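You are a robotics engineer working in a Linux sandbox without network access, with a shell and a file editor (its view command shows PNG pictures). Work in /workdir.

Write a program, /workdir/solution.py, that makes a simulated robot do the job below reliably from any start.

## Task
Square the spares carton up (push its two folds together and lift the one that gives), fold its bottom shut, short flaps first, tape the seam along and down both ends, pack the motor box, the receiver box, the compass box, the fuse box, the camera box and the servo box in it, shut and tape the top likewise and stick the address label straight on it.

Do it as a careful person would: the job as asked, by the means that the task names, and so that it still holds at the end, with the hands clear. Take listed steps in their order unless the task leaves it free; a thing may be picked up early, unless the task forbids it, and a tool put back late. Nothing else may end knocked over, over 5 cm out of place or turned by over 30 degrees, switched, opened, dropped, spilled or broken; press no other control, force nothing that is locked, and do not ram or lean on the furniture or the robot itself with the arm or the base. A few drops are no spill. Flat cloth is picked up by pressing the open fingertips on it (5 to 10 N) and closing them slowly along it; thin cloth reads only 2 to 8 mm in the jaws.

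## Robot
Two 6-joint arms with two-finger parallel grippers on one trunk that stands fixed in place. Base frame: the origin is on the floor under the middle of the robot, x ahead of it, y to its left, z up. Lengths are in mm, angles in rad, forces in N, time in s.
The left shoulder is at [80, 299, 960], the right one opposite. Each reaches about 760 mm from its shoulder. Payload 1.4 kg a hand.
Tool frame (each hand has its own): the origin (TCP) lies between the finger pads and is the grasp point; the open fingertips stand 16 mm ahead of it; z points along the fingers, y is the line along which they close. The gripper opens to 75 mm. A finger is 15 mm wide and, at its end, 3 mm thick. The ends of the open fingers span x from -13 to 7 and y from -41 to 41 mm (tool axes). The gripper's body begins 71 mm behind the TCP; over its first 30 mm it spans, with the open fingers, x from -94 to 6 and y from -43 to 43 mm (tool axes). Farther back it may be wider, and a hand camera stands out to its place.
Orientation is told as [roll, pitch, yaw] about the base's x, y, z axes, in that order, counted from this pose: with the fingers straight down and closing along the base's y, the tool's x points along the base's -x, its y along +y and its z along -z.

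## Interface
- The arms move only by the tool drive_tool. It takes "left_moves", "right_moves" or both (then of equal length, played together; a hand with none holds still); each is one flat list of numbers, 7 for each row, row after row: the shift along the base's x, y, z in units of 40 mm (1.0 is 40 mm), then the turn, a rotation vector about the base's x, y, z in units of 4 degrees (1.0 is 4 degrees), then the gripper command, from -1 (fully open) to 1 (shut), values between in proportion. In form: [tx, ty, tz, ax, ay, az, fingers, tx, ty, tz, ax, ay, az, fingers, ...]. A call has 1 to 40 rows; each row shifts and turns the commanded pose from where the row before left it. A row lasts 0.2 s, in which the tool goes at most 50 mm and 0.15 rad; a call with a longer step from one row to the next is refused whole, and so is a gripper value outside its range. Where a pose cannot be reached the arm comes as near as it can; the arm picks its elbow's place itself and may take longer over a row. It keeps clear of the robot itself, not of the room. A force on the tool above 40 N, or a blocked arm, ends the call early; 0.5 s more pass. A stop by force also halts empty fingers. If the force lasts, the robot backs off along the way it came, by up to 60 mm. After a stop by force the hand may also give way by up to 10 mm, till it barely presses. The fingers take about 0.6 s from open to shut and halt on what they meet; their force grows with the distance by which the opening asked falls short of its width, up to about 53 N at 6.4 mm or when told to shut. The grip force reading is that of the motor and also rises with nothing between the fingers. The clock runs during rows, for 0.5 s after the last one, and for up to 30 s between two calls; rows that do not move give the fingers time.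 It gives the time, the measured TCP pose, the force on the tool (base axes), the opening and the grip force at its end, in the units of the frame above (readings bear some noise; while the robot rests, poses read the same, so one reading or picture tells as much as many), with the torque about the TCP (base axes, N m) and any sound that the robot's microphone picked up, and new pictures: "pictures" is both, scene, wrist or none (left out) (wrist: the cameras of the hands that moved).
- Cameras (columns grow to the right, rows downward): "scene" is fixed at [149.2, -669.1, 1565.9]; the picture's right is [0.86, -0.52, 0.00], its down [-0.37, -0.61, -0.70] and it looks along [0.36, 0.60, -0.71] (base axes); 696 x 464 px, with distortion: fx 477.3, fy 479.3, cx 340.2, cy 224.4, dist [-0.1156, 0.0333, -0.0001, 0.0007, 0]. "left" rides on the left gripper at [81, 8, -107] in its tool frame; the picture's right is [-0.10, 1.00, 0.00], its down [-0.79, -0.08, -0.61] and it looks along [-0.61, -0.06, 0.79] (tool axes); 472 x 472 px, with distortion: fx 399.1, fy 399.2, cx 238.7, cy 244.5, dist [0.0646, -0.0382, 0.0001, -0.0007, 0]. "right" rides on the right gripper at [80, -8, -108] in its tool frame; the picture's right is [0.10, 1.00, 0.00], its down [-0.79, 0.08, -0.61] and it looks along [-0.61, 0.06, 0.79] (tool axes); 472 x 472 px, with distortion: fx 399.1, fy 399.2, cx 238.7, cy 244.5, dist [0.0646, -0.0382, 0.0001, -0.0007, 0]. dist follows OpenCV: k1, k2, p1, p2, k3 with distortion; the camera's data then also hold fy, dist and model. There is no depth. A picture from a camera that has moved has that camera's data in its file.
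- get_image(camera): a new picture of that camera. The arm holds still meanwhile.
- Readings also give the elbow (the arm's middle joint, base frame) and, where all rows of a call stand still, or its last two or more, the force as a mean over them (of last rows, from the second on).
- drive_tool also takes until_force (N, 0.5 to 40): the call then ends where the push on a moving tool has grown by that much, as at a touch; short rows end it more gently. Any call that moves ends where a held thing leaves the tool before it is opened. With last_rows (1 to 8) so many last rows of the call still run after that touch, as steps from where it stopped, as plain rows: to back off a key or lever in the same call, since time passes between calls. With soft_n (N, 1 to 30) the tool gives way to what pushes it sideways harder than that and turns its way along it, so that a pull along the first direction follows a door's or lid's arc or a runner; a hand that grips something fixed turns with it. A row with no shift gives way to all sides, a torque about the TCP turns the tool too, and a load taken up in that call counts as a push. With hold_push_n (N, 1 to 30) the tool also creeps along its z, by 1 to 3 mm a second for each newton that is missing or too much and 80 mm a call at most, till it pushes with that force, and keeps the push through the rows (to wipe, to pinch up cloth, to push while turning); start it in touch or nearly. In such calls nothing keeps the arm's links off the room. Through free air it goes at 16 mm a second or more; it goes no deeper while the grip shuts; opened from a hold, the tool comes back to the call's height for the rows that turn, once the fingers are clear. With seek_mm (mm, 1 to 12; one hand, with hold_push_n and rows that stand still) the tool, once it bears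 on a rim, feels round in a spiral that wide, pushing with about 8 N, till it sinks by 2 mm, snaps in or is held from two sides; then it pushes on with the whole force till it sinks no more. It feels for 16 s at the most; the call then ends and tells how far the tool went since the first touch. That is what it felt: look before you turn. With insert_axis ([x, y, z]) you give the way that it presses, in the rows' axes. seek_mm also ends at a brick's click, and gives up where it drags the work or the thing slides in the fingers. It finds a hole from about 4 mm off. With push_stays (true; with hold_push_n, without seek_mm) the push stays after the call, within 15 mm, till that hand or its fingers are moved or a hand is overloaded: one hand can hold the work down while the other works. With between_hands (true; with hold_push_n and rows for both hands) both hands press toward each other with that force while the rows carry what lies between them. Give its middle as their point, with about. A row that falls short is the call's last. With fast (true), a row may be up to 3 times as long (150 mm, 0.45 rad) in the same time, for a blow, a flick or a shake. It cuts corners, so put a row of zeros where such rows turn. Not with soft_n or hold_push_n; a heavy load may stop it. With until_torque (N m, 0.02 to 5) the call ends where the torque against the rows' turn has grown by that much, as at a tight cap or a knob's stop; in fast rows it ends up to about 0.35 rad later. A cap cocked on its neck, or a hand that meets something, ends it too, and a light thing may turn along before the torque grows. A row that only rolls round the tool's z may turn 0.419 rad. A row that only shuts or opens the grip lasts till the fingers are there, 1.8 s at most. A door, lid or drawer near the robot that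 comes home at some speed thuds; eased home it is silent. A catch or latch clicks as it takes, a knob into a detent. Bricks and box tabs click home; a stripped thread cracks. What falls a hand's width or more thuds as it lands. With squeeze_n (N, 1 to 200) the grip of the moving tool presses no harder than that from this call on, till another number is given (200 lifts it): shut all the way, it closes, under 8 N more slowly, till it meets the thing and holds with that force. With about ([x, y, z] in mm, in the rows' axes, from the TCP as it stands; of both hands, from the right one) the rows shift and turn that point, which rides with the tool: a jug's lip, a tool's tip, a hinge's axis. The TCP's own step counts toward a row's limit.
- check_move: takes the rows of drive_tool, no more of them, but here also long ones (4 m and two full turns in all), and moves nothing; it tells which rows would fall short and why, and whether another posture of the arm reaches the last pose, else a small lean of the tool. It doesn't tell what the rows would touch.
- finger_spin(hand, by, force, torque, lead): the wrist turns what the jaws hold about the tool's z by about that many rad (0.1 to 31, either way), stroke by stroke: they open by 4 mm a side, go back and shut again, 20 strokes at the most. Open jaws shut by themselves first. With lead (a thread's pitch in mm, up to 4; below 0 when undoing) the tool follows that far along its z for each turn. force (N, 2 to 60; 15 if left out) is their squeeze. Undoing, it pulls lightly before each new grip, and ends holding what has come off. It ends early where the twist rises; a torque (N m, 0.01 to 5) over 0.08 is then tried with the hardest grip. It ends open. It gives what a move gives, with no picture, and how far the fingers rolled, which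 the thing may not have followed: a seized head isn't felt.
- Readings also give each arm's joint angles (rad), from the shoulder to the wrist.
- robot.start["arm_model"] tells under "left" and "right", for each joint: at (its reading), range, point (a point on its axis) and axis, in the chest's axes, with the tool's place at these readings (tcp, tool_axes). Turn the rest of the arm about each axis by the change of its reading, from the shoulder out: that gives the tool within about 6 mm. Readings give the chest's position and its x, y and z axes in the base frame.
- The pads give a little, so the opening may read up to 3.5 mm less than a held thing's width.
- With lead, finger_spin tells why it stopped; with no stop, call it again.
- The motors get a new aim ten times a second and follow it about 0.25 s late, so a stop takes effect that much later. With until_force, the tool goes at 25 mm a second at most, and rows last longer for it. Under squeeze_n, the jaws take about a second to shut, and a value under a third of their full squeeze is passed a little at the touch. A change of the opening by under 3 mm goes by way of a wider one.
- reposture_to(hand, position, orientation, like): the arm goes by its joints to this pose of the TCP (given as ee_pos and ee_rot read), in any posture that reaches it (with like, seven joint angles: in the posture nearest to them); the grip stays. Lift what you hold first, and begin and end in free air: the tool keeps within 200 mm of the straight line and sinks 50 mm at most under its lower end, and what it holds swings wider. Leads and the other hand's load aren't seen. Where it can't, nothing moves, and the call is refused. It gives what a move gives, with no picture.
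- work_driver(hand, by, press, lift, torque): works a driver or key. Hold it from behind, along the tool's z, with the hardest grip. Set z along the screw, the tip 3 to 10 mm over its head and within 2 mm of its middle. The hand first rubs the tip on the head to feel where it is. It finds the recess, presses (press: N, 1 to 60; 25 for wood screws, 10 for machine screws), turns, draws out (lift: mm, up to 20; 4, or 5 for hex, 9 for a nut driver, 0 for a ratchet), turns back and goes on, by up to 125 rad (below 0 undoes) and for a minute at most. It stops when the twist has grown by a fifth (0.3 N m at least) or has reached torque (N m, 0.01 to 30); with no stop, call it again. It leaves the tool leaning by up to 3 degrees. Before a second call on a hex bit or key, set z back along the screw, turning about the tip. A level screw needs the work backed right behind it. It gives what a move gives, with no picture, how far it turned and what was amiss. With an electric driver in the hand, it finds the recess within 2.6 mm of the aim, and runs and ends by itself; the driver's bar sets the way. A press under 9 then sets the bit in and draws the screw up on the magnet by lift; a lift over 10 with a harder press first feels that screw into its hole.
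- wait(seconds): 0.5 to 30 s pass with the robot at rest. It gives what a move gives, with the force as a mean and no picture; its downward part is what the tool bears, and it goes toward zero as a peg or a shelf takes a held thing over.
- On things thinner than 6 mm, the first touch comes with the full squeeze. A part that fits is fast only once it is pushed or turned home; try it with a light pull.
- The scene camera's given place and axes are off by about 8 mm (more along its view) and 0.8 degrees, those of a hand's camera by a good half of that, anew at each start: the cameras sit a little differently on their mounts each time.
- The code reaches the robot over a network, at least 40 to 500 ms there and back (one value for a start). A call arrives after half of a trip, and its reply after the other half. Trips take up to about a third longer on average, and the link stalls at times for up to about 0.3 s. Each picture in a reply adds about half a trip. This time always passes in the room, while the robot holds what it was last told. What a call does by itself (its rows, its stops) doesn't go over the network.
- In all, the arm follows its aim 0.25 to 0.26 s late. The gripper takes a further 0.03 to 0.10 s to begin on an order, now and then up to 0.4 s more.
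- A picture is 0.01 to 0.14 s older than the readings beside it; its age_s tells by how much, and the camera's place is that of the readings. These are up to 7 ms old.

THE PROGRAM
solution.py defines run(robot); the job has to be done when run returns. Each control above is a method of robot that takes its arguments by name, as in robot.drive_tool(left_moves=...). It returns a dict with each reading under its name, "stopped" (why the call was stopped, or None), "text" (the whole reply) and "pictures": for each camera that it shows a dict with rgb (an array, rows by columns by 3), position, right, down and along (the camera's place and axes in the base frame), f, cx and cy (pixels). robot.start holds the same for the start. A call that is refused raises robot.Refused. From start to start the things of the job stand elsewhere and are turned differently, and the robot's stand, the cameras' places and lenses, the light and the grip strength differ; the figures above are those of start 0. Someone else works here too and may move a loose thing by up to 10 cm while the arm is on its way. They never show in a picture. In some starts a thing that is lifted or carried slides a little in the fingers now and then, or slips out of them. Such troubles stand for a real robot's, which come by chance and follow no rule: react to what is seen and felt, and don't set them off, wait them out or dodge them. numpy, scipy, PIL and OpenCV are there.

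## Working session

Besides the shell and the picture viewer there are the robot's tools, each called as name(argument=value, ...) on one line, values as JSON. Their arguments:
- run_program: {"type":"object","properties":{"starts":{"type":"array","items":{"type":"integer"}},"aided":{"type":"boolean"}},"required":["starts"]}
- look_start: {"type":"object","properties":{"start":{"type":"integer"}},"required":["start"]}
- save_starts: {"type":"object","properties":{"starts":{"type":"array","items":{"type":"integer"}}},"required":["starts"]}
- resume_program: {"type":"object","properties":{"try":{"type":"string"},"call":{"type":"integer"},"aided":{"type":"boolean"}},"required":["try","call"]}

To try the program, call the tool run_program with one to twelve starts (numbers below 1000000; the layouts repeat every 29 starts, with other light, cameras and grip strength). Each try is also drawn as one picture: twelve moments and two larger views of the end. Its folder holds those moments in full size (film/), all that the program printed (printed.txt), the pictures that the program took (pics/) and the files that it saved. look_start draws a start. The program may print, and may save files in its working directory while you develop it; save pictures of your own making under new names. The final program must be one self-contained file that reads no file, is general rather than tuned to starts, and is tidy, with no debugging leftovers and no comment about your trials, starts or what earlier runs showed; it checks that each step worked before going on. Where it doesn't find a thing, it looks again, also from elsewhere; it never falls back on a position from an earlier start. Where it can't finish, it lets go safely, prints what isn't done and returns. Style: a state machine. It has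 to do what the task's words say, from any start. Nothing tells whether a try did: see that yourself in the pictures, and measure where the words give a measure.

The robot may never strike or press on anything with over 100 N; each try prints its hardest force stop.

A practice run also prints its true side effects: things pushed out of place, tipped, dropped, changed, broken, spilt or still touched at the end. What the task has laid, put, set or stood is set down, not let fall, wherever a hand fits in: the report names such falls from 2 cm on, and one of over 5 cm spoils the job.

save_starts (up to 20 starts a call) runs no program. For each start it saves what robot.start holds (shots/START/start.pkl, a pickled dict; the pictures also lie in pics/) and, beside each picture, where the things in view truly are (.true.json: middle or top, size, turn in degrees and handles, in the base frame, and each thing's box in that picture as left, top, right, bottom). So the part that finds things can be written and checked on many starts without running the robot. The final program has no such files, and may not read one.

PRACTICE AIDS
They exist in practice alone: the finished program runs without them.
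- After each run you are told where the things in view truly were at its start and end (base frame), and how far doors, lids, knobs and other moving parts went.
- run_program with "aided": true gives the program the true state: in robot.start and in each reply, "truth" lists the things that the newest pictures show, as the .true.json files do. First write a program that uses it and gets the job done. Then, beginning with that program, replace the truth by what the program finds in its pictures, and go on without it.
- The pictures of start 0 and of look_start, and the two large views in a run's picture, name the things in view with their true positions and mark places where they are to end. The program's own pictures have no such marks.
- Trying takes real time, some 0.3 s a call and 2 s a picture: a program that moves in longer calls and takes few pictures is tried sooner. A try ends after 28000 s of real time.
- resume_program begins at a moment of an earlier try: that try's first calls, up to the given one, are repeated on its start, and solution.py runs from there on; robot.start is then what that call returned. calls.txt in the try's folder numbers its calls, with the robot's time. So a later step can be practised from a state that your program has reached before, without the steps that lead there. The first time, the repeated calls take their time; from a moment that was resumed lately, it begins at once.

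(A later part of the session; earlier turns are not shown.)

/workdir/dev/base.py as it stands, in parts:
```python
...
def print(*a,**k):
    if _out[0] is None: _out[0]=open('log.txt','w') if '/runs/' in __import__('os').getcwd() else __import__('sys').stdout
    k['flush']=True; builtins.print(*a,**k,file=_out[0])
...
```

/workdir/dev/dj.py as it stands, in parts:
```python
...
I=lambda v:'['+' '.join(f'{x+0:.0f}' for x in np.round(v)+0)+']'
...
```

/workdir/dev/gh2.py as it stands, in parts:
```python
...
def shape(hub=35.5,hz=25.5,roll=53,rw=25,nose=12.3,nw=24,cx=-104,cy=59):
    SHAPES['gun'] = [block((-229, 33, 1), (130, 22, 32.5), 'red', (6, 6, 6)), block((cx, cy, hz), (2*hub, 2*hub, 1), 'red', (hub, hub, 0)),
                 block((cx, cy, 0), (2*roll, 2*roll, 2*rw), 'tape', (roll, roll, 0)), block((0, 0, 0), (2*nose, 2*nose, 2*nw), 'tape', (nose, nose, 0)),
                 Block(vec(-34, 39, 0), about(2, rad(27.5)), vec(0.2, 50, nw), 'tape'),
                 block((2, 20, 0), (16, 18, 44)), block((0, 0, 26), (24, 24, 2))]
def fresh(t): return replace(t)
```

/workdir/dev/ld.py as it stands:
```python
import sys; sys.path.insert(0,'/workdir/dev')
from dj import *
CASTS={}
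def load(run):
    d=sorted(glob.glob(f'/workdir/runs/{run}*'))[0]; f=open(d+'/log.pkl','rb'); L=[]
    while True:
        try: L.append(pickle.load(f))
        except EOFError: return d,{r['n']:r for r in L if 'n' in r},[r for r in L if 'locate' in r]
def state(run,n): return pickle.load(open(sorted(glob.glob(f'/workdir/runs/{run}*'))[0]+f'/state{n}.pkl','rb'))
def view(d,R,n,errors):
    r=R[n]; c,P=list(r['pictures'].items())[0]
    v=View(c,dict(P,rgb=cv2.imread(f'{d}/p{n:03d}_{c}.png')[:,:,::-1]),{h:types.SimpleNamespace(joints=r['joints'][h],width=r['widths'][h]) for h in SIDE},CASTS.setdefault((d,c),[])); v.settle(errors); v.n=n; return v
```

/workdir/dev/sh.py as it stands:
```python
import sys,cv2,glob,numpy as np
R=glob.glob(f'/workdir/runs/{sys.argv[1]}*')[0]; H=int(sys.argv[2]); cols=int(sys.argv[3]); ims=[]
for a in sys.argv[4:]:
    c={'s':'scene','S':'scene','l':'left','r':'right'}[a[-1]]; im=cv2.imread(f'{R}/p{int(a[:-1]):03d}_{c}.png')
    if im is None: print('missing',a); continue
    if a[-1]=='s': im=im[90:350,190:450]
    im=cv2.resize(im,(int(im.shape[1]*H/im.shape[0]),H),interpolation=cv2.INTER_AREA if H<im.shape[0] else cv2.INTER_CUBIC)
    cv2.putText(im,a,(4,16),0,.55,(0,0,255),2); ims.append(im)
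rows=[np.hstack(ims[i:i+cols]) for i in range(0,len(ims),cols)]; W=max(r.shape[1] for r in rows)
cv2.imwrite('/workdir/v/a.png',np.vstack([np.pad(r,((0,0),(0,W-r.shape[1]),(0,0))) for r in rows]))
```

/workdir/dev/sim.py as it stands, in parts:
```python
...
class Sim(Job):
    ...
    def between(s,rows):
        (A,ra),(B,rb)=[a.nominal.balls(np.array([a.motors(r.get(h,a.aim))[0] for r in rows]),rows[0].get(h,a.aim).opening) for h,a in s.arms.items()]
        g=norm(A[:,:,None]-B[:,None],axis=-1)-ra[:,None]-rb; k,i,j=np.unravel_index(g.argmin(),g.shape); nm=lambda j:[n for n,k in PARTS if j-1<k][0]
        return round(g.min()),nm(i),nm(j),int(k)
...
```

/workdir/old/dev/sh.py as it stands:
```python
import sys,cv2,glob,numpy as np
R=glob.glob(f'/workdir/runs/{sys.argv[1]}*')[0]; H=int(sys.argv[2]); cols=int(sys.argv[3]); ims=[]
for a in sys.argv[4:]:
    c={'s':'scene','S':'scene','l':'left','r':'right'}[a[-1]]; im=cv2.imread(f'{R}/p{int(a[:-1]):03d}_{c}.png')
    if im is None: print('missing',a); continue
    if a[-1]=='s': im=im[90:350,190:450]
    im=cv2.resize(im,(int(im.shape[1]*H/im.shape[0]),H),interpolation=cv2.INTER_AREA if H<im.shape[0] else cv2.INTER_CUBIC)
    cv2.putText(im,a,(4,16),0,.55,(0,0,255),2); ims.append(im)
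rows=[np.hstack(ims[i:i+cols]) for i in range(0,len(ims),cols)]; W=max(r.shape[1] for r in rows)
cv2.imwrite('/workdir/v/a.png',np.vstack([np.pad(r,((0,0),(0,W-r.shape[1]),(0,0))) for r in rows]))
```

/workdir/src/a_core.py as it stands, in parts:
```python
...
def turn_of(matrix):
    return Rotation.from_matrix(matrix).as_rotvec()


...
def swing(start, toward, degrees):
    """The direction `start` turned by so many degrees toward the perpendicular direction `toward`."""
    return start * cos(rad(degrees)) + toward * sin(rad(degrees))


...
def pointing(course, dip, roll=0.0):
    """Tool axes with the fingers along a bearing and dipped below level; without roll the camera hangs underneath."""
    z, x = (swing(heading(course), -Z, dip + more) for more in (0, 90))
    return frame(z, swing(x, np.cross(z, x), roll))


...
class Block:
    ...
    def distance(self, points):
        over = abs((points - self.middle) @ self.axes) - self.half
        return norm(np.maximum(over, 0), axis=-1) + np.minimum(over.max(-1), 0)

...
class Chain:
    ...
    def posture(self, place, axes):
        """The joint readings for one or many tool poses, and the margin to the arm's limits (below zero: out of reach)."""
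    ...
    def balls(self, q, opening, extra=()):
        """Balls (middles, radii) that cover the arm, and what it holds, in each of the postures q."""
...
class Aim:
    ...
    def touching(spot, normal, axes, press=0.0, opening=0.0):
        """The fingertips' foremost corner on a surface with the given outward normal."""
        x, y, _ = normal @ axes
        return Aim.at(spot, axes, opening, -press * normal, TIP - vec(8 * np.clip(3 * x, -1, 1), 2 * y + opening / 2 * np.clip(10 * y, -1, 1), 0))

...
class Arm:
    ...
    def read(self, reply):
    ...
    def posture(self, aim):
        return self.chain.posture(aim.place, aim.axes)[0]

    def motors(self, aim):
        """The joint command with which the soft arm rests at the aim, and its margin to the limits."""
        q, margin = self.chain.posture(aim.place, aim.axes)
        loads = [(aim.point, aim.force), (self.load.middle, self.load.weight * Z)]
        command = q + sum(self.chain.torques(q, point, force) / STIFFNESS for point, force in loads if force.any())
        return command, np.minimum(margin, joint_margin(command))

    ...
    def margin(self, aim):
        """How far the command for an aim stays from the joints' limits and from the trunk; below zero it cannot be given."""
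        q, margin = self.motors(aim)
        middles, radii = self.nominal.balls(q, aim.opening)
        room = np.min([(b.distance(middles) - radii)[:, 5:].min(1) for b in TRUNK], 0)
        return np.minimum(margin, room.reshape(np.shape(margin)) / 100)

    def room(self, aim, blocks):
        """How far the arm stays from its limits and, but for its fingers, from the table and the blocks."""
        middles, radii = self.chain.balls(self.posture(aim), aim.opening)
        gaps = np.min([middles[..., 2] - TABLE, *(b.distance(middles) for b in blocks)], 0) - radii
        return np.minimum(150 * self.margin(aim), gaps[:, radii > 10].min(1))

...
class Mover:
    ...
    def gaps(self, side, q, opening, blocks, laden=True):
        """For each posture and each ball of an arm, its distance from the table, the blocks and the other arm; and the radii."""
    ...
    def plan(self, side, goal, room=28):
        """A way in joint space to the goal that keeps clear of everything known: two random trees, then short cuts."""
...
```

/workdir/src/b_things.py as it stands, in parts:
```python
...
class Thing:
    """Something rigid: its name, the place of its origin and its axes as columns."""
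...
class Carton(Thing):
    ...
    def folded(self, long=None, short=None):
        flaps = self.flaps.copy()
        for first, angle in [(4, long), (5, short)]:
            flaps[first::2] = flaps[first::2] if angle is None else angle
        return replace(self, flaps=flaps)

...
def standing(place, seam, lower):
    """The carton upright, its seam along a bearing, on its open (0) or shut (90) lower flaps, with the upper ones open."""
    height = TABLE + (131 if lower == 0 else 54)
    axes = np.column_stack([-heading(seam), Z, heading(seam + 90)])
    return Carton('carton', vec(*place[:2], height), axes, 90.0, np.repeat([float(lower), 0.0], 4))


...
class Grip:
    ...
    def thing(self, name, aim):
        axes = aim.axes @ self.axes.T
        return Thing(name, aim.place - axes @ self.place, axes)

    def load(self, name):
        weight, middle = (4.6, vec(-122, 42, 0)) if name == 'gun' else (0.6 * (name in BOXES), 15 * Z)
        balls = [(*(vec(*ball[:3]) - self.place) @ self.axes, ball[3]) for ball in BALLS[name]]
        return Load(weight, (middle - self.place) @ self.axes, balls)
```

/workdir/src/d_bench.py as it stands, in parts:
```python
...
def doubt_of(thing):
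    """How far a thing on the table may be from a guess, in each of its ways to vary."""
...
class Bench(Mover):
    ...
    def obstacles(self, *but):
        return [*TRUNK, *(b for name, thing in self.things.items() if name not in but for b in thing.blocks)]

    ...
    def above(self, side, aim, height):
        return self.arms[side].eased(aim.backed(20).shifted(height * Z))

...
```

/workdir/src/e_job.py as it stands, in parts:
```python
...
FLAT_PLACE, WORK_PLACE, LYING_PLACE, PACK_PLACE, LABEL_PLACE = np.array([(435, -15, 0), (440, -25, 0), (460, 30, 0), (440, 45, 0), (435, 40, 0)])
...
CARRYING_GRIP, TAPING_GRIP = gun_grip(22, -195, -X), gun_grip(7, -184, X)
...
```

View /workdir/v/a.png

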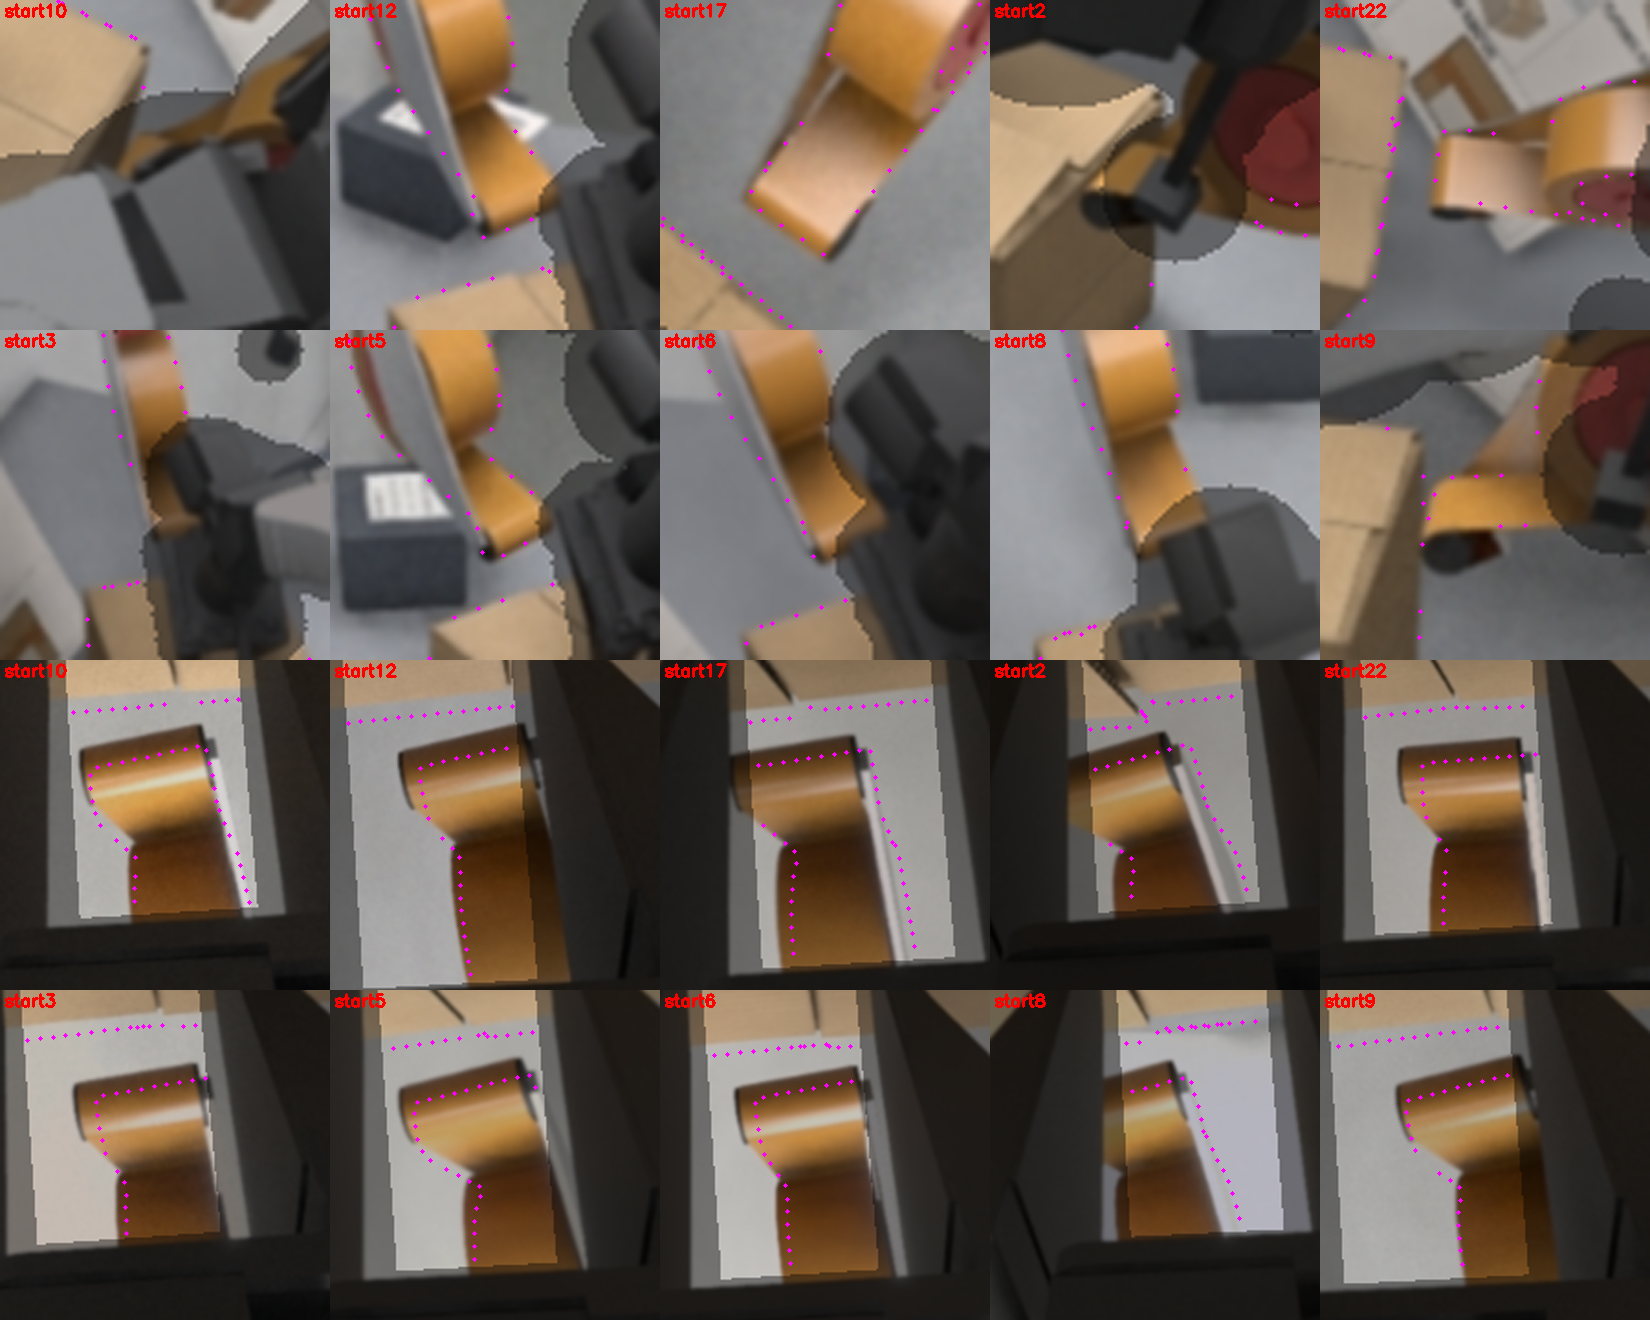

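```bash
cd /workdir && cat > /tmp/e.py <<'E'
import sys; sys.path.insert(0,'dev')
from gh2 import *
P0=dict(PLAY)
def ev(name,key,sel,doubt,rp=1,lp=1,cd=None,verbose=False):
    E=[];sup=[]; PLAY['right']=P0['right']*rp; PLAY['left']=P0['left']*lp
    for c in C:
        t=c[key]; S=c['S']; ca=fresh(S['things']['carton']); top,seam,far=ca.lid(); B=np.array([seam,far,Z]) if key=='tape' else t['true'].axes.T
        F=S['sight'].fit([t['views'][i] for i in sel],[(fresh(t['nom']),doubt)]+([(ca,doubt_of(ca)*cd)] if cd is not None else []),[fresh(x) for k,x in S['things'].items() if cd is None or k!='carton'],(28,18,12,8,5,3,3))
        f=F[0]
        E.append(np.r_[B@(f.thing.place-t['true'].place-c['dc']*(key=='tape')),np.degrees(turn_of(t['true'].axes.T@f.thing.axes))]); sup.append(f.support)
        if verbose: builtins.print('   ',c['run'],I(E[-1]),round(f.support,2),f.count,I(f.doubt))
    E=np.array(E); builtins.print(name,'mean',E.mean(0).round(1),'sd',E.std(0).round(1),'max',I(abs(E).max(0)),'sup',np.round([min(sup),np.mean(sup)],2))
if __name__=='__main__':
    for hub in (35,35.5,36.5):
        shape(hub=hub); ev(f'pick {hub}','pick',(0,1),vec(8,1,3,.5,6.5,.5))
        ev('D all','tape',(0,1,2),vec(8,5,10,1,4,1),3,5,0)
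    ev('E s+l','tape',(1,2),vec(8,5,10,1,4,1),3,5,0)
    ev('F l  ','tape',(2,),vec(8,3,10,1,4,1),3,5,0)
E
python3 /tmp/e.py
```

```text
pick 35 mean [-1.5 -1.   1.1  0.5 -0.  -0.2] sd [1.1 1.3 2.4 1.2 0.8 0.3] max [5 4 8 6 2 1] sup [0.77 0.91]
D all mean [-0.1 -3.5 -0.4  1.6 -3.6  1. ] sd [1.8 2.1 0.9 1.3 1.  0.4] max [5 8 2 4 5 2] sup [0.73 0.84]
pick 35.5 mean [-1.4 -1.  -0.7  0.4  1.3 -0.2] sd [1.  1.3 2.2 1.2 1.  0.3] max [4 4 9 6 3 1] sup [0.78 0.91]
D all mean [ 0.  -2.5 -0.7  1.1 -2.4  0.9] sd [1.8 2.3 0.9 1.3 1.  0.4] max [5 7 2 4 4 2] sup [0.76 0.87]
pick 36.5 mean [-1.4 -1.1 -3.9  0.3  3.7 -0.2] sd [1.1 1.3 2.6 1.2 1.4 0.3] max [4 4 8 5 5 1] sup [0.77 0.83]
D all mean [-0.  -1.5 -0.9  0.2 -0.8  0.7] sd [1.7 2.3 0.9 1.2 1.  0.4] max [4 5 3 3 3 1] sup [0.81 0.86]
E s+l mean [-0.4 -2.3  1.6 -0.3 -1.3  0.2] sd [2.3 1.9 7.1 1.3 0.6 0.4] max [5 6 21 3 3 1] sup [0.51 0.79]
F l   mean [-0.1 -2.5  1.6 -0.3 -0.9  0.2] sd [2.6 2.2 7.1 1.3 1.2 0.4] max [6 7 21 3 3 1] sup [0.59 0.88]
```

```bash
cd /workdir && cat > /tmp/e.py <<'E'
import sys; sys.path.insert(0,'dev')
from sim import *
j=Sim(0); rng=np.random.default_rng(0)
def setup(D,place,lower):
    c=standing(place,D,lower).folded(90,92); top,seam,far=c.lid()
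    def roller(along, height, pitch, push=0.0, press=0.0):
        ahead = swing(-seam, -Z, pitch)
        gun = Thing('gun', top + along * seam + height * Z, np.column_stack([ahead, np.cross(ahead, far), -far]))
        return TAPING_GRIP.on(gun, 22, push * seam - press * Z)
    on_top=lambda a:roller(a, 14, np.interp(a, (-100, -45, 30, 100), (110, 115, 88, 58)), press=6)
    way=[on_top(a) for a in (-44,-20,5,30,54,80,103)]+[roller(128,17,40),roller(131,-9,37),roller(126,-10,37,-5),roller(126,-43,37,-5),roller(126,-43,62,-4),roller(126,-43,82,-4),roller(140,-43,62),roller(138,45,70)]
    return c,way
j.right.load=TAPING_GRIP.load('gun')
for lower in (0,90):
  for D in (122,127,132,137,143):
    c,way=setup(D,WORK_PLACE,lower); top,seam,far=c.lid()
    corner = Aim.touching(top + 85 * seam + 64 * far + 2 * Z, Z, pointing(c.seam - 206, 25, -25), 16)
    G=[j.between([{'left':corner,'right':a}]) for a in way]
    builtins.print(lower,D,[g[0] for g in G],min(G)[1:3],'Lm %.2f'%j.left.margin(corner),'Rm',I([100*j.right.margin(a) for a in way]),I(np.degrees(j.left.motors(corner)[0])))
E
python3 /tmp/e.py; grep -h "would meet" runs/051*/log.txt | cut -c1-200
```

```text
0 122 [283, 246, 207, 171, 140, 98, 62, 1, 12, 38, 54, 71, 117, 50, 85] ('upper', 'fbase') Lm 0.48 Rm [100 98 98 101 107 97 83 63 60 53 53 74 97 78 87] [-10 29 105 28 -49 32]
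0 127 [287, 250, 210, 173, 142, 103, 71, 24, 33, 50, 53, 74, 122, 57, 100] ('upper', 'fbase') Lm 0.54 Rm [95 104 101 101 103 107 91 69 67 59 59 83 92 87 96] [-11 23 114 19 -47 23]
0 132 [291, 254, 214, 177, 144, 109, 75, 43, 45, 51, 54, 80, 129, 60, 112] ('fore', 'tip') Lm 0.61 Rm [86 101 104 101 100 102 101 77 74 66 66 92 86 94 106] [-12 19 122 12 -44 15]
0 137 [297, 260, 220, 181, 148, 117, 82, 52, 51, 55, 57, 88, 136, 66, 124] ('fore', 'tip') Lm 0.69 Rm [77 90 107 102 98 96 98 84 81 74 74 85 81 87 114] [-13 14 129 6 -41 9]
0 143 [305, 268, 227, 189, 154, 125, 92, 65, 57, 63, 63, 100, 138, 76, 140] ('fore', 'tip') Lm 0.67 Rm [67 79 94 104 96 91 89 88 78 81 68 75 76 76 106] [-15 9 137 1 -36 1]
90 122 [284, 246, 208, 170, 138, 98, 66, 19, 25, 46, 51, 67, 109, 49, 70] ('upper', 'body') Lm 0.48 Rm [81 76 75 77 83 94 83 63 60 53 53 74 72 73 87] [-10 37 112 13 -49 32]
90 127 [288, 250, 211, 172, 139, 103, 69, 36, 37, 44, 50, 71, 114, 50, 83] ('upper', 'fbase') Lm 0.54 Rm [85 82 78 77 79 86 91 69 67 59 59 70 69 67 96] [-11 33 121 3 -47 23]
90 132 [293, 255, 215, 176, 141, 111, 74, 44, 42, 46, 53, 77, 120, 54, 95] ('fore', 'tip') Lm 0.61 Rm [86 89 81 77 76 79 85 71 59 64 51 65 65 62 96] [-12 29 129 -6 -44 15]
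90 137 [298, 260, 220, 180, 145, 119, 82, 51, 44, 51, 57, 86, 128, 61, 105] ('fore', 'tip') Lm 0.69 Rm [77 90 85 78 74 73 76 65 52 56 43 60 62 58 88] [-13 26 135 -13 -41 9]
90 143 [306, 268, 227, 187, 150, 123, 93, 62, 51, 61, 64, 98, 132, 72, 117] ('fore', 'tip') Lm 0.57 Rm [67 79 91 80 72 67 66 60 45 48 34 55 57 54 79] [-15 23 143 -20 -36 1]
  #440 L[417 97 865] e[-116 93 66] F[0 1 -1] w64 bt=5 lt=-76 rt=-58 th=88 !! left hand : row 9 (row 9: the arm would meet the other arm; short by 11.0 mm and 0.105 rad)
  #455 L[406 -80 1060] e[-129 -83 261] F[0 0 0] w66 bt=5 lt=-76 rt=-58 th=88 !! left hand : row 8 (row 8: the arm would meet the other arm; short by 31.0 mm and 0.122 rad)
  #186 R[380 63 938] e[7 -12 26] F[0 0 1] w22 lb=103 th=88 !! right hand : row 9 (row 9: the arm would meet the other arm; short by 9.0 mm and 0.035 rad)
  #248 R[383 58 937] e[11 -13 27] F[0 -2 0] w22 lb=102 th=88 !! right hand : row 7 (row 7: the arm would meet the other arm; short by 7.0 mm and 0.035 rad)
  #309 R[385 60 944] e[13 -11 33] F[1 0 0] w22 lb=102 th=88 !! right hand : row 8 (row 8: the arm would meet the other arm; short by 8.0 mm and 0.035 rad)
  #371 R[379 63 938] e[7 -8 27] F[0 -2 0] w22 lb=102 th=88 !! right hand : row 9 (row 9: the arm would meet the other arm; short by 8.0 mm and 0.035 rad)
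  #177 R[378 66 941] e[12 -12 29] F[-1 1 1] w22 lb=104 th=88 !! right hand : row 7 (row 7: the arm would meet the other arm; short by 7.0 mm and 0.035 rad)
  #239 R[380 66 937] e[11 -13 27] F[0 -1 0] w22 lb=103 th=88 !! right hand : row 8 (row 8: the arm would meet the other arm; short by 10.0 mm and 0.035 rad)
  #301 R[379 66 940] e[13 -13 29] F[1 -2 0] w22 lb=103 th=88 !! right hand : row 7 (row 7: the arm would meet the other arm; short by 5.0 mm and 0.017 rad)
  #210 R[367 72 937] e[6 -4 26] F[0 -1 -1] w22 lb=104 th=88 !! right hand : row 11 (row 11: the arm would meet the other arm; short by 10.0 mm and 0.035 rad)
```

```bash
cd /workdir && cat >> /tmp/e.py <<'E'
def gap(corner,way):
    A,ra=j.left.nominal.balls(j.left.motors(corner)[0],0); B,rb=j.right.nominal.balls(np.array([j.right.motors(a)[0] for a in way]),22,j.right.load.balls[10:])
    return (norm(A[:,:,None]-B[:,None],axis=-1)-ra[:,None]-rb).min()
S=[setup(D,WORK_PLACE+d,lower) for lower in (0,90) for D in (123,132,143) for d in (vec(12,10,0),vec(-12,10,0),vec(0,-15,0))]
for c,w in S:
    top,seam,far=c.lid(); ahead=swing(-seam,-Z,52); w[7]=TAPING_GRIP.on(Thing('gun', top + 128 * seam + 17 * Z, np.column_stack([ahead, np.cross(ahead, far), -far])),22); del w[:5]
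res=[]
for course,k,dip,roll in product((-78,-70,-62,-54,-46),(0,.5),(15,25,35),(-50,-25,0)):
    o=[]
    for c,w in S:
        top,seam,far=c.lid(); corner = Aim.touching(top + 85 * seam + 64 * far + 2 * Z, Z, pointing(course+k*(c.seam-132), dip, roll), 16)
        o.append((gap(corner,w),j.left.room(corner,c.blocks).item()))
    res.append((*np.min(o,0),course,k,dip,roll))
res.sort(key=lambda r:-min(r[0],r[1]+20))
for r in res[:14]: builtins.print(np.round(r,1))
E
python3 /tmp/e.py | tail -14
```

```text
[  0.8  24.4 -78.    0.   25.  -50. ]
[ -0.9  26.2 -78.    0.5  25.  -25. ]
[ -1.   21.8 -78.    0.5  15.  -25. ]
[ -2.2  29.  -70.    0.   35.  -50. ]
[ -2.3  29.  -70.    0.5  35.  -50. ]
[ -3.   24.3 -70.    0.5  25.  -50. ]
[ -4.   26.3 -78.    0.   25.  -25. ]
[ -4.  29. -78.   0.  35. -50.]
[ -4.9  28.  -78.    0.5  25.    0. ]
[ -6.   20.4 -78.    0.   15.  -50. ]
[ -6.7  31.  -78.    0.   35.  -25. ]
[ -6.7  31.  -78.    0.5  35.  -25. ]
[ -7.1  20.3 -70.    0.5  15.  -50. ]
[ -8.1  29.1 -62.    0.5  35.  -50. ]
```

```bash
cd /workdir && python3 - <<'E'
s=open('/tmp/e.py').read(); s=s[:s.index('res=[]')].replace("builtins.print(lower","(lower")
s+='''
for D in (123,128,133,138,143):
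  for course,roll in [(-90,-25),(-78,-25),(-62,-25)]:
    c,w=setup(D,WORK_PLACE,0); top,seam,far=c.lid(); corner = Aim.touching(top + 85 * seam + 64 * far + 2 * Z, Z, pointing(course, 25, roll), 16)
    ahead=swing(-seam,-Z,52); w[7]=TAPING_GRIP.on(Thing('gun', top + 128 * seam + 17 * Z, np.column_stack([ahead, np.cross(ahead, far), -far])),22); del w[:5]
    A,ra=j.left.nominal.balls(j.left.motors(corner)[0],0); o=[]
    for ex,f in [((),j.right.motors),(j.right.load.balls,lambda a:[j.right.posture(a)])]:
        B,rb=j.right.nominal.balls(np.array([f(a)[0] for a in w]),22,ex); g=norm(A[:,:,None]-B[:,None],axis=-1)-ra[:,None]-rb
        if ex: g=g[:,:,56:]
        o.append(I(g.min((1,2)))+str(np.unravel_index(g.argmin(),g.shape)[1]))
    builtins.print(D,course,*o,j.left.room(corner,c.blocks).round(),I(A[0,4]))
'''
open('/tmp/e.py','w').write(s)
E
python3 /tmp/e.py
```

```text
123 -90 [105 61 22 4 27 46 78 119 50 87]3 [65 41 -2 10 13 39 41 41 32 52]5 [26.] [224 271 1180]
123 -78 [98 62 27 24 36 40 67 119 47 90]3 [63 46 3 21 20 21 28 28 24 38]6 [26.] [187 276 1201]
123 -62 [105 59 28 -5 9 11 62 119 36 95]9 [62 39 14 -16 -17 -8 19 19 13 26]7 [29.] [151 278 1214]
128 -90 [110 78 39 20 43 57 92 123 65 93]3 [66 51 14 15 18 36 43 43 45 57]5 [27.] [216 272 1185]
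128 -78 [104 71 46 37 50 53 75 124 57 102]3 [65 50 18 34 35 29 31 31 30 43]6 [26.] [179 277 1204]
128 -62 [110 66 46 9 20 22 74 123 44 109]9 [65 43 21 -4 -4 9 23 23 19 32]7 [28.] [142 280 1216]
133 -90 [116 95 58 42 62 70 100 126 82 101]3 [67 59 31 20 25 38 45 45 48 62]3 [28.] [208 272 1190]
133 -78 [110 80 62 53 63 66 83 129 67 110]3 [67 53 35 41 41 34 34 34 34 49]13 [26.] [170 278 1207]
133 -62 [115 73 64 24 34 35 82 127 54 123]9 [68 48 34 14 14 18 28 28 24 37]7 [27.] [134 281 1218]
138 -90 [121 106 79 67 82 87 108 130 93 110]3 [67 62 50 34 39 47 47 47 51 67]3 [29.] [199 273 1194]
138 -78 [116 90 75 71 77 79 92 134 78 118]8 [69 56 53 47 48 37 37 37 38 55]13 [27.] [162 279 1210]
138 -62 [120 82 76 39 48 48 90 132 64 132]9 [71 52 41 30 32 26 34 34 29 43]44 [26.] [126 282 1220]
143 -90 [126 117 96 92 103 108 115 135 105 120]2 [67 64 66 55 58 49 49 49 53 70]13 [30.] [191 273 1198]
143 -78 [122 100 89 87 90 92 102 139 89 127]8 [70 60 57 53 52 40 40 40 42 60]13 [28.] [154 279 1213]
143 -62 [123 92 88 55 62 62 100 137 76 140]9 [73 56 47 38 40 34 39 39 35 49]44 [26.] [118 284 1221]
```

```bash
cd /workdir && python3 - <<'E'
import sys; sys.path.insert(0,'dev')
from sim import *
from ld import state
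for run,n in [('051_start9',189),('051_start10',192),('051_start17',182)]:
    j=Sim(0); vars(j).update(state(run,n)); a=j.right
    goal=j.above('right', j.held['right'].grip.on(j.gun_park), 130)
    print(run,'now',I(np.degrees(a.posture(a.aim))),a.margin(a.aim),'goal m',a.margin(goal),a.aim.opening)
    for A in (a.aim,goal):
        g,r=j.gaps('right',a.posture(A)[None],0,j.obstacles()); k=g[0].argsort()[:4]; print('   ',k,I(g[0,k]))
    t=time.time()
    try: print(len(j.plan('right',goal)))
    except Trouble as e: print(e)
    print(time.time()-t)
E
dev/ll 051_start9 188 215 | cut -c1-140; dev/ll 051_start5 440 460
```

```text
051_start9 now [2 27 83 7 50 6] 0.6274615269595174 goal m 0.5102101652634949 0
    [58 57 59 56] [-8 -4 -4 -3]
    [ 0 55 59 57] [82 96 101 102]
no free way for the right arm
10.958003759384155
051_start10 now [1 20 94 -2 48 6] 0.6768565176807307 goal m 0.4234620049277611 0
    [58 57 56 55] [-12 -11 -5 -1]
    [ 0 55 57 59] [83 100 109 113]
no free way for the right arm
11.673504829406738
051_start17 now [23 -7 118 -5 14 8] 0.9899946085054006 goal m 0.06319889940783412 0
    [58 57 56 59] [-8 -3 -1 3]
    [ 0  1 63 64] [39 73 79 87]
no free way for the right arm
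12.488203048706055
--- 051_start9
== fold_long_flaps #189 t=365
!! TROUBLE no free way for the right arm
 #195 L[369 110 1032] e[1 0 -2] F[0 0 -1] w74 bb=53 fb=53 lb=95 rb=94 
 #196 L[369 110 1034] e[0 1 1] F[2 -1 0] w74 bb=53 fb=53 lb=95 rb=94 
 #197 R[576 -156 1058] e[-1 0 -4] F[0 1 0] w22 bb=53 fb=53 lb=95 rb=94 
 #198 R[576 -156 1061] e[-1 0 -1] F[-1 -1 0] w22 bb=53 fb=53 lb=95 rb=94 
 #199 R[578 -156 1063] e[0 0 1] F[0 0 1] w22 bb=53 fb=53 lb=95 rb=94 
 hold#202 gun [1 0 -3] [0 -1 0] d[-1 -3 6] sup0.88/126
 #203 R[524 -352 781] e[4 1 14] F[-2 1 10] w22 bb=53 fb=53 lb=95 rb=94 
 #204 R[524 -352 780] e[3 1 13] F[-1 1 9] w22 bb=53 fb=53 lb=95 rb=94 
 #205 R[528 -354 782] e[8 -2 15] F[-1 0 6] w75 bb=53 fb=53 lb=95 rb=94 
 #206 R[518 -354 832] e[2 3 1] F[1 -1 -1] w75 bb=53 fb=53 lb=95 rb=94 
== fold_long_flaps #209 t=405
 see211 carton[420 53 872] D127 sh92 fl[1 0 -2 0 53 92 53 92] d[1 0 0]-0 true sh92 fl[. 1 -1 . 53 94 53 95] sup0.94/293
--- 051_start5
 #440 R[603 -133 975] e[-1 -2 0] F[2 -1 0] w22 bt=48 ft=53 lt=95 rt=96 
 #441 R[602 -132 975] e[-2 0 0] F[1 0 0] w22 bt=48 ft=53 lt=95 rt=96 
== fold_long_flaps #444 t=857
 see446 carton[401 5 793] D139 sh87 fl[86 90 90 90 53 92 48 92] d[1 -1 1]+0 true sh88 fl[. . 90 . 53 96 48 95] sup0.99/255
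!! TROUBLE a place is out of reach of the left arm
 #453 L[383 115 958] e[1 0 2] F[0 0 0] w75 bt=48 ft=53 lt=95 rt=96 
 #454 L[384 114 959] e[1 -1 3] F[0 0 0] w75 bt=48 ft=53 lt=95 rt=96 
 #455 L[383 115 958] e[0 0 1] F[-1 0 0] w75 bt=48 ft=53 lt=95 rt=96 
 #456 R[411 -161 974] e[4 0 6] F[0 -1 3] w75 bt=48 ft=53 lt=95 rt=96 
 #457 R[409 -162 974] e[2 -1 5] F[0 0 5] w75 bt=48 ft=53 lt=95 rt=96 
 #458 R[407 -161 972] e[1 0 3] F[0 0 5] w75 bt=48 ft=53 lt=95 rt=96 
 #459 R[394 -162 948] e[-12 -1 -21] F[1 0 0] w75 bt=48 ft=53 lt=95 rt=96 
 #460 R[394 -162 948] e[-12 -1 -21] F[0 1 -1] w75 bt=48 ft=53 lt=95 rt=96 
```

```bash
cd /workdir && dev/ll 051_start5 436 475 230 | tail -32; python3 - <<'E'
import sys; sys.path.insert(0,'dev')
from sim import *
from ld import state
for run,n in [('051_start9',189),('051_start10',192)]:
    j=Sim(0); vars(j).update(state(run,n)); a=j.right
    M,r=a.chain.balls(a.posture(a.aim),0,a.load.balls)
    for k,t in j.things.items(): print(k,I(t.middle),round(min((b.distance(M)-r).min() for b in t.blocks)),end='; ')
    print()
E
```

```text
--- 051_start5
 #436 L[421 27 898] e[-1 0 2] F[1 -1 0] w45 bt=48 ft=53 lt=95 rt=96 
 #437 L[420 29 895] e[-2 2 0] F[2 -1 0] w45 bt=48 ft=53 lt=95 rt=96 
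 #438 L[422 27 897] e[0 0 1] F[-1 1 0] w45 bt=48 ft=53 lt=95 rt=96 
 #439 R[608 -133 984] e[3 -2 8] F[2 1 1] w22 bt=48 ft=53 lt=95 rt=96 
 #440 R[603 -133 975] e[-1 -2 0] F[2 -1 0] w22 bt=48 ft=53 lt=95 rt=96 
 #441 R[602 -132 975] e[-2 0 0] F[1 0 0] w22 bt=48 ft=53 lt=95 rt=96 
== fold_long_flaps #444 t=857
 see446 carton[401 5 793] D139 sh87 fl[86 90 90 90 53 92 48 92] d[1 -1 1]+0 true sh88 fl[. . 90 . 53 96 48 95] sup0.99/255
!! TROUBLE a place is out of reach of the left arm
 #453 L[383 115 958] e[1 0 2] F[0 0 0] w75 bt=48 ft=53 lt=95 rt=96 
 #454 L[384 114 959] e[1 -1 3] F[0 0 0] w75 bt=48 ft=53 lt=95 rt=96 
 #455 L[383 115 958] e[0 0 1] F[-1 0 0] w75 bt=48 ft=53 lt=95 rt=96 
 #456 R[411 -161 974] e[4 0 6] F[0 -1 3] w75 bt=48 ft=53 lt=95 rt=96 
 #457 R[409 -162 974] e[2 -1 5] F[0 0 5] w75 bt=48 ft=53 lt=95 rt=96 
 #458 R[407 -161 972] e[1 0 3] F[0 0 5] w75 bt=48 ft=53 lt=95 rt=96 
 #459 R[394 -162 948] e[-12 -1 -21] F[1 0 0] w75 bt=48 ft=53 lt=95 rt=96 
 #460 R[394 -162 948] e[-12 -1 -21] F[0 1 -1] w75 bt=48 ft=53 lt=95 rt=96 
== fold_long_flaps #463 t=882
 see465 carton[401 5 793] D139 sh88 fl[86 90 90 90 54 92 48 92] d[0 -1 1]+0 true sh88 fl[. . 90 . 53 96 48 95] sup1.00/244
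!! TROUBLE a place is out of reach of the left arm
 #472 L[363 141 964] e[1 1 -1] F[0 1 -1] w75 bt=48 ft=53 lt=95 rt=96 
 #473 L[362 140 965] e[0 0 0] F[0 0 0] w75 bt=48 ft=53 lt=95 rt=96 
 #474 R[358 -142 943] e[-2 0 -4] F[-2 0 -1] w75 bt=48 ft=53 lt=95 rt=96 
 #475 R[360 -140 947] e[-1 1 0] F[1 0 -1] w75 bt=48 ft=53 lt=95 rt=96 
sheet [768 109 740] 241; carton [443 -19 870] -8; feeder [593 -419 815] 195; motor [699 352 759] 474; receiver [612 398 752] 489; fuse [352 442 753] 528; camera [511 345 758] 416; servo [565 489 754] 560; compass [474 523 754] 595; 
sheet [697 -37 740] 196; carton [442 -21 871] -12; feeder [547 -392 815] 167; motor [502 417 759] 495; receiver [378 514 752] 601; fuse [621 417 753] 519; camera [300 385 758] 491; servo [495 516 754] 592; compass [556 344 754] 432; 
```

```bash
cd /workdir && dev/ll 051_start12 345 425 200
```

```text
--- 051_start12
 hold#345 camera [0 0 0] [0 0 0] d[2 1 2] sup0.93/71
 #346 L[542 528 743] e[5 5 5] F[0 0 0] w56 lt=-58 rt=-60 
 #347 L[539 527 739] e[3 3 1] F[0 0 3] w56 lt=-58 rt=-60 
 #348 L[539 527 739] e[2 4 1] F[1 0 -1] w75 lt=-58 rt=-60 
 #349 L[527 515 798] e[0 1 1] F[0 0 -1] w75 lt=-58 rt=-60 
== pack #350 t=588
 see353 NONE camera[539 524 758] y-49 sup0.42/62
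 see355 NONE camera[539 524 758] y-49 sup0.52/63
 see358 camera[540 524 758] y-49 d[1 0 0]-0 sup1.00/62
 see361 NONE camera[539 524 758] y-49 sup0.44/61
 see363 NONE camera[539 524 758] y-49 sup0.59/61
 see366 NONE camera[539 524 758] y-49 sup0.62/65
 see369 camera[540 525 758] y-49 d[1 1 0]-0 sup0.89/64
 see372 camera[543 530 758] y-48 d[3 6 0]+1 sup1.00/66
 #373 L[540 531 740] e[-2 0 0] F[1 0 0] w75 lt=-58 rt=-60 
 #374 L[540 531 736] e[-3 1 -4] F[0 -1 -1] w44 lt=-58 rt=-60 
 #375 L[542 530 801] e[-1 1 -4] F[0 0 0] w44 lt=-58 rt=-60 
 hold#377 camera [-4 0 -8] [0 0 0] d[4 3 2] sup1.00/53
 #379 L[449 62 807] e[-7 2 -1] F[0 0 0] w44 
 #380 L[453 62 803] e[-4 2 -5] F[-1 0 -1] w44 
 #381 L[456 60 803] e[-1 0 -4] F[0 0 0] w44 
 hold#383 camera [-1 0 1] [0 0 0] d[3 -2 -1] sup1.00/57
 #384 L[465 53 794] e[4 -4 20] F[2 0 9] w44 
 #385 L[465 53 792] e[5 -4 18] F[0 -1 13] w44 
 #386 L[467 51 789] e[7 -7 15] F[-3 0 14] w44 
 #387 L[479 34 780] e[18 -23 14] F[-1 -2 12] w44 rt=-60 
 #388 L[483 27 776] e[22 -31 10] F[0 -4 11] w44 rt=-60 
 #389 L[457 63 744] e[-4 6 -22] F[-2 2 2] w52 
 #390 L[452 68 901] e[-4 7 -29] F[0 0 0] w52 lt=-58 rt=-60 
== pack #391 t=642
 see394 motor[543 415 759] y-150 d[4 3 0]+0 sup1.00/68
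 #395 L[537 420 723] e[-6 5 -17] F[0 0 0] w75 lt=-57 
 #396 L[537 420 722] e[-6 6 -18] F[1 1 1] w46 lt=-56 
 #397 L[538 418 790] e[-3 4 -15] F[-1 0 -1] w46 lt=-56 
 hold#399 motor [0 0 -17] [0 -7 0] d[5 0 0] sup1.00/48
 #401 L[404 34 820] e[-5 3 15] F[0 -1 13] w46 lt=-95 rt=-58 
 #402 L[403 34 817] e[-5 4 12] F[-1 1 13] w46 lt=-100 rt=-58 
 #403 L[402 34 811] e[-6 4 6] F[-3 2 14] w46 lt=-111 rt=-58 
 hold#405 motor [-2 -1 -2] [0 -10 0] d[3 -4 -5] sup1.00/49
 #406 L[416 19 743] e[10 -8 -16] F[0 1 9] w46 lt=-137 
 #407 L[408 23 744] e[1 -4 -15] F[1 0 4] w46 lt=-131 
 #408 L[399 29 749] e[-8 3 -10] F[0 -2 2] w46 lt=-124 
 #409 L[399 30 747] e[-8 4 -4] F[0 0 2] w46 lt=-124 
 #410 L[398 30 747] e[-8 3 -4] F[2 -2 0] w46 lt=-124 
 #411 L[398 30 747] e[-9 3 -4] F[0 0 1] w54 lt=-124 
 #412 L[406 35 925] e[-2 5 -5] F[2 -1 0] w54 lt=-74 
== fold_short_flaps #413 t=673
 #416 L[328 211 870] e[1 -1 -2] F[0 1 0] R[544 -119 871] e[1 0 0] F[-1 0 0] lt=-74 
 #417 L[328 211 871] e[1 -1 -1] F[0 0 0] lt=-74 
 #418 L[387 112 791] e[-16 15 -12] F[0 0 0] R[485 4 844] e[18 8 41] F[-8 0 13] bt=15 lt=-84 
 #419 L[364 153 781] e[-14 18 4] F[-1 1 0] bt=15 lt=-84 
 #420 L[383 114 789] e[-19 17 -14] F[2 -1 -2] bt=15 lt=-84 
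 #421 R[493 -64 774] e[2 -21 -3] F[1 1 0] bt=5 lt=-131 
 #422 R[464 -27 787] e[-2 -23 -16] F[3 1 0] bt=5 lt=-111 
 #423 L[391 118 902] e[2 -2 3] F[-1 2 1] R[481 -33 895] e[1 -6 -4] F[2 0 0] bt=5 lt=-76 
== fold_long_flaps #424 t=701
```

```bash
cd /workdir && dev/ll 051_start12 262 340 130 | grep -v "w75\|see" | head -70; python3 dev/sh.py 051_start12 400 3 353l 355l 363l 382l 383s 361l
```

```text
--- 051_start12
 #262 L[443 83 752] e[1 -2 1] F[1 0 1] w48 lb=97 rb=100 
 #263 L[444 84 751] e[2 -1 1] F[1 -1 0] w48 lb=96 rb=100 
 #264 L[444 83 751] e[1 -2 0] F[1 0 1] w48 lb=96 rb=99 
 #265 L[444 83 749] e[1 -2 6] F[0 0 2] w48 lb=95 rb=99 
 #266 L[444 83 748] e[1 -2 5] F[0 0 1] w48 lb=94 rb=99 
 #267 L[441 85 742] e[-1 0 -1] F[0 0 0] w56 lb=94 rb=98 
 #268 L[447 82 930] e[4 -1 0] F[-2 2 0] w56 lt=-58 rt=-60 
== pack #269 t=476
 #274 L[495 327 739] e[-1 1 -1] F[1 0 1] w49 lb=94 lt=-58 rb=98 
 #275 L[497 331 806] e[4 2 2] F[0 0 0] w49 lb=94 lt=-58 
 hold#277 compass [1 0 1] [0 0 0] d[2 0 -2] sup1.00/48
 #279 L[478 30 781] e[1 1 0] F[0 1 2] w49 lb=94 rb=98 
 #280 L[477 29 780] e[0 1 -1] F[0 1 1] w49 lb=94 rb=98 
 hold#282 compass [0 0 -1] [0 0 0] d[2 -5 -2] sup1.00/48
 #283 L[478 30 760] e[4 -6 6] F[2 -2 1] w49 lb=94 rb=98 
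 #284 L[475 35 758] e[1 -1 3] F[1 -1 0] w49 lb=94 rb=97 
 #285 L[474 36 757] e[1 0 2] F[-1 0 2] w49 lb=94 rb=96 
 #286 L[474 36 753] e[0 0 6] F[0 0 2] w49 lb=94 rb=94 
 #287 L[473 36 751] e[0 0 4] F[2 -1 2] w49 lb=94 
 #288 L[471 40 748] e[-3 4 1] F[-1 0 1] w58 lb=94 
 #289 L[469 43 924] e[-3 8 -6] F[-3 2 0] w58 lt=-58 rt=-60 
== pack #290 t=503
 #295 L[450 462 733] e[-5 3 -7] F[0 0 0] w37 lb=94 lt=-58 
 #296 L[454 464 804] e[-1 5 -1] F[0 0 0] w37 lb=94 lt=-58 
 hold#298 receiver [-4 0 -6] [0 -3 0] d[1 2 -1] sup1.00/59
 #300 L[390 56 780] e[-2 2 0] F[-1 1 1] w37 lb=94 
 #301 L[392 56 779] e[0 2 -2] F[0 -1 1] w37 lb=94 
 #302 L[392 55 779] e[0 1 -2] F[1 -1 1] w37 lb=94 
 hold#304 receiver [-1 0 0] [0 0 0] d[2 -3 -3] sup0.90/61
 #305 L[393 49 756] e[-1 -1 6] F[0 1 2] w37 lb=94 
 #306 L[393 50 751] e[-1 0 1] F[0 0 2] w37 lb=94 
 #307 L[392 51 748] e[-2 1 -1] F[0 -2 2] w37 lb=94 
 #308 L[391 49 742] e[-3 -1 0] F[-2 1 2] w37 
 #309 L[392 50 741] e[-2 0 0] F[-1 0 2] w37 
 #310 L[392 50 737] e[-2 0 -4] F[-1 0 2] w46 
 #311 L[396 54 925] e[4 0 -5] F[-3 2 -2] w46 lt=-58 rt=-60 
== pack #312 t=537
 #317 L[541 523 734] e[1 -2 -6] F[1 0 0] w36 lt=-58 rt=-60 
 #318 L[540 523 802] e[3 -2 -2] F[1 0 0] w36 lt=-58 rt=-60 
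 hold#320 fuse [0 0 -6] [0 0 0] d[3 2 1] sup1.00/34
 #322 L[427 -4 780] e[0 -3 0] F[2 -2 0] w36 
 #323 L[424 -1 776] e[-3 1 -4] F[0 0 0] w36 
 #324 L[428 -3 781] e[1 -1 1] F[1 -1 0] w36 
 hold#326 fuse [-1 0 0] [0 0 0] d[2 -3 -1] sup1.00/35
 #327 L[424 5 749] e[2 2 1] F[1 0 0] w36 
 #328 L[424 4 749] e[1 1 1] F[1 -1 -1] w36 
 #329 L[423 4 748] e[1 1 0] F[0 -1 0] w36 
 #330 L[423 4 743] e[1 1 2] F[-2 0 1] w36 
 #331 L[423 4 742] e[0 0 2] F[-1 0 1] w36 
 #332 L[422 4 742] e[0 1 2] F[-1 0 1] w44 
 #333 L[425 4 932] e[2 -1 2] F[-1 2 -1] w44 lt=-58 rt=-60 
== pack #334 t=568
 #339 L[701 364 743] e[6 2 3] F[0 0 2] w56 lt=-58 
 #340 L[685 361 798] e[3 2 -1] F[3 1 0] w56 lt=-58 
```

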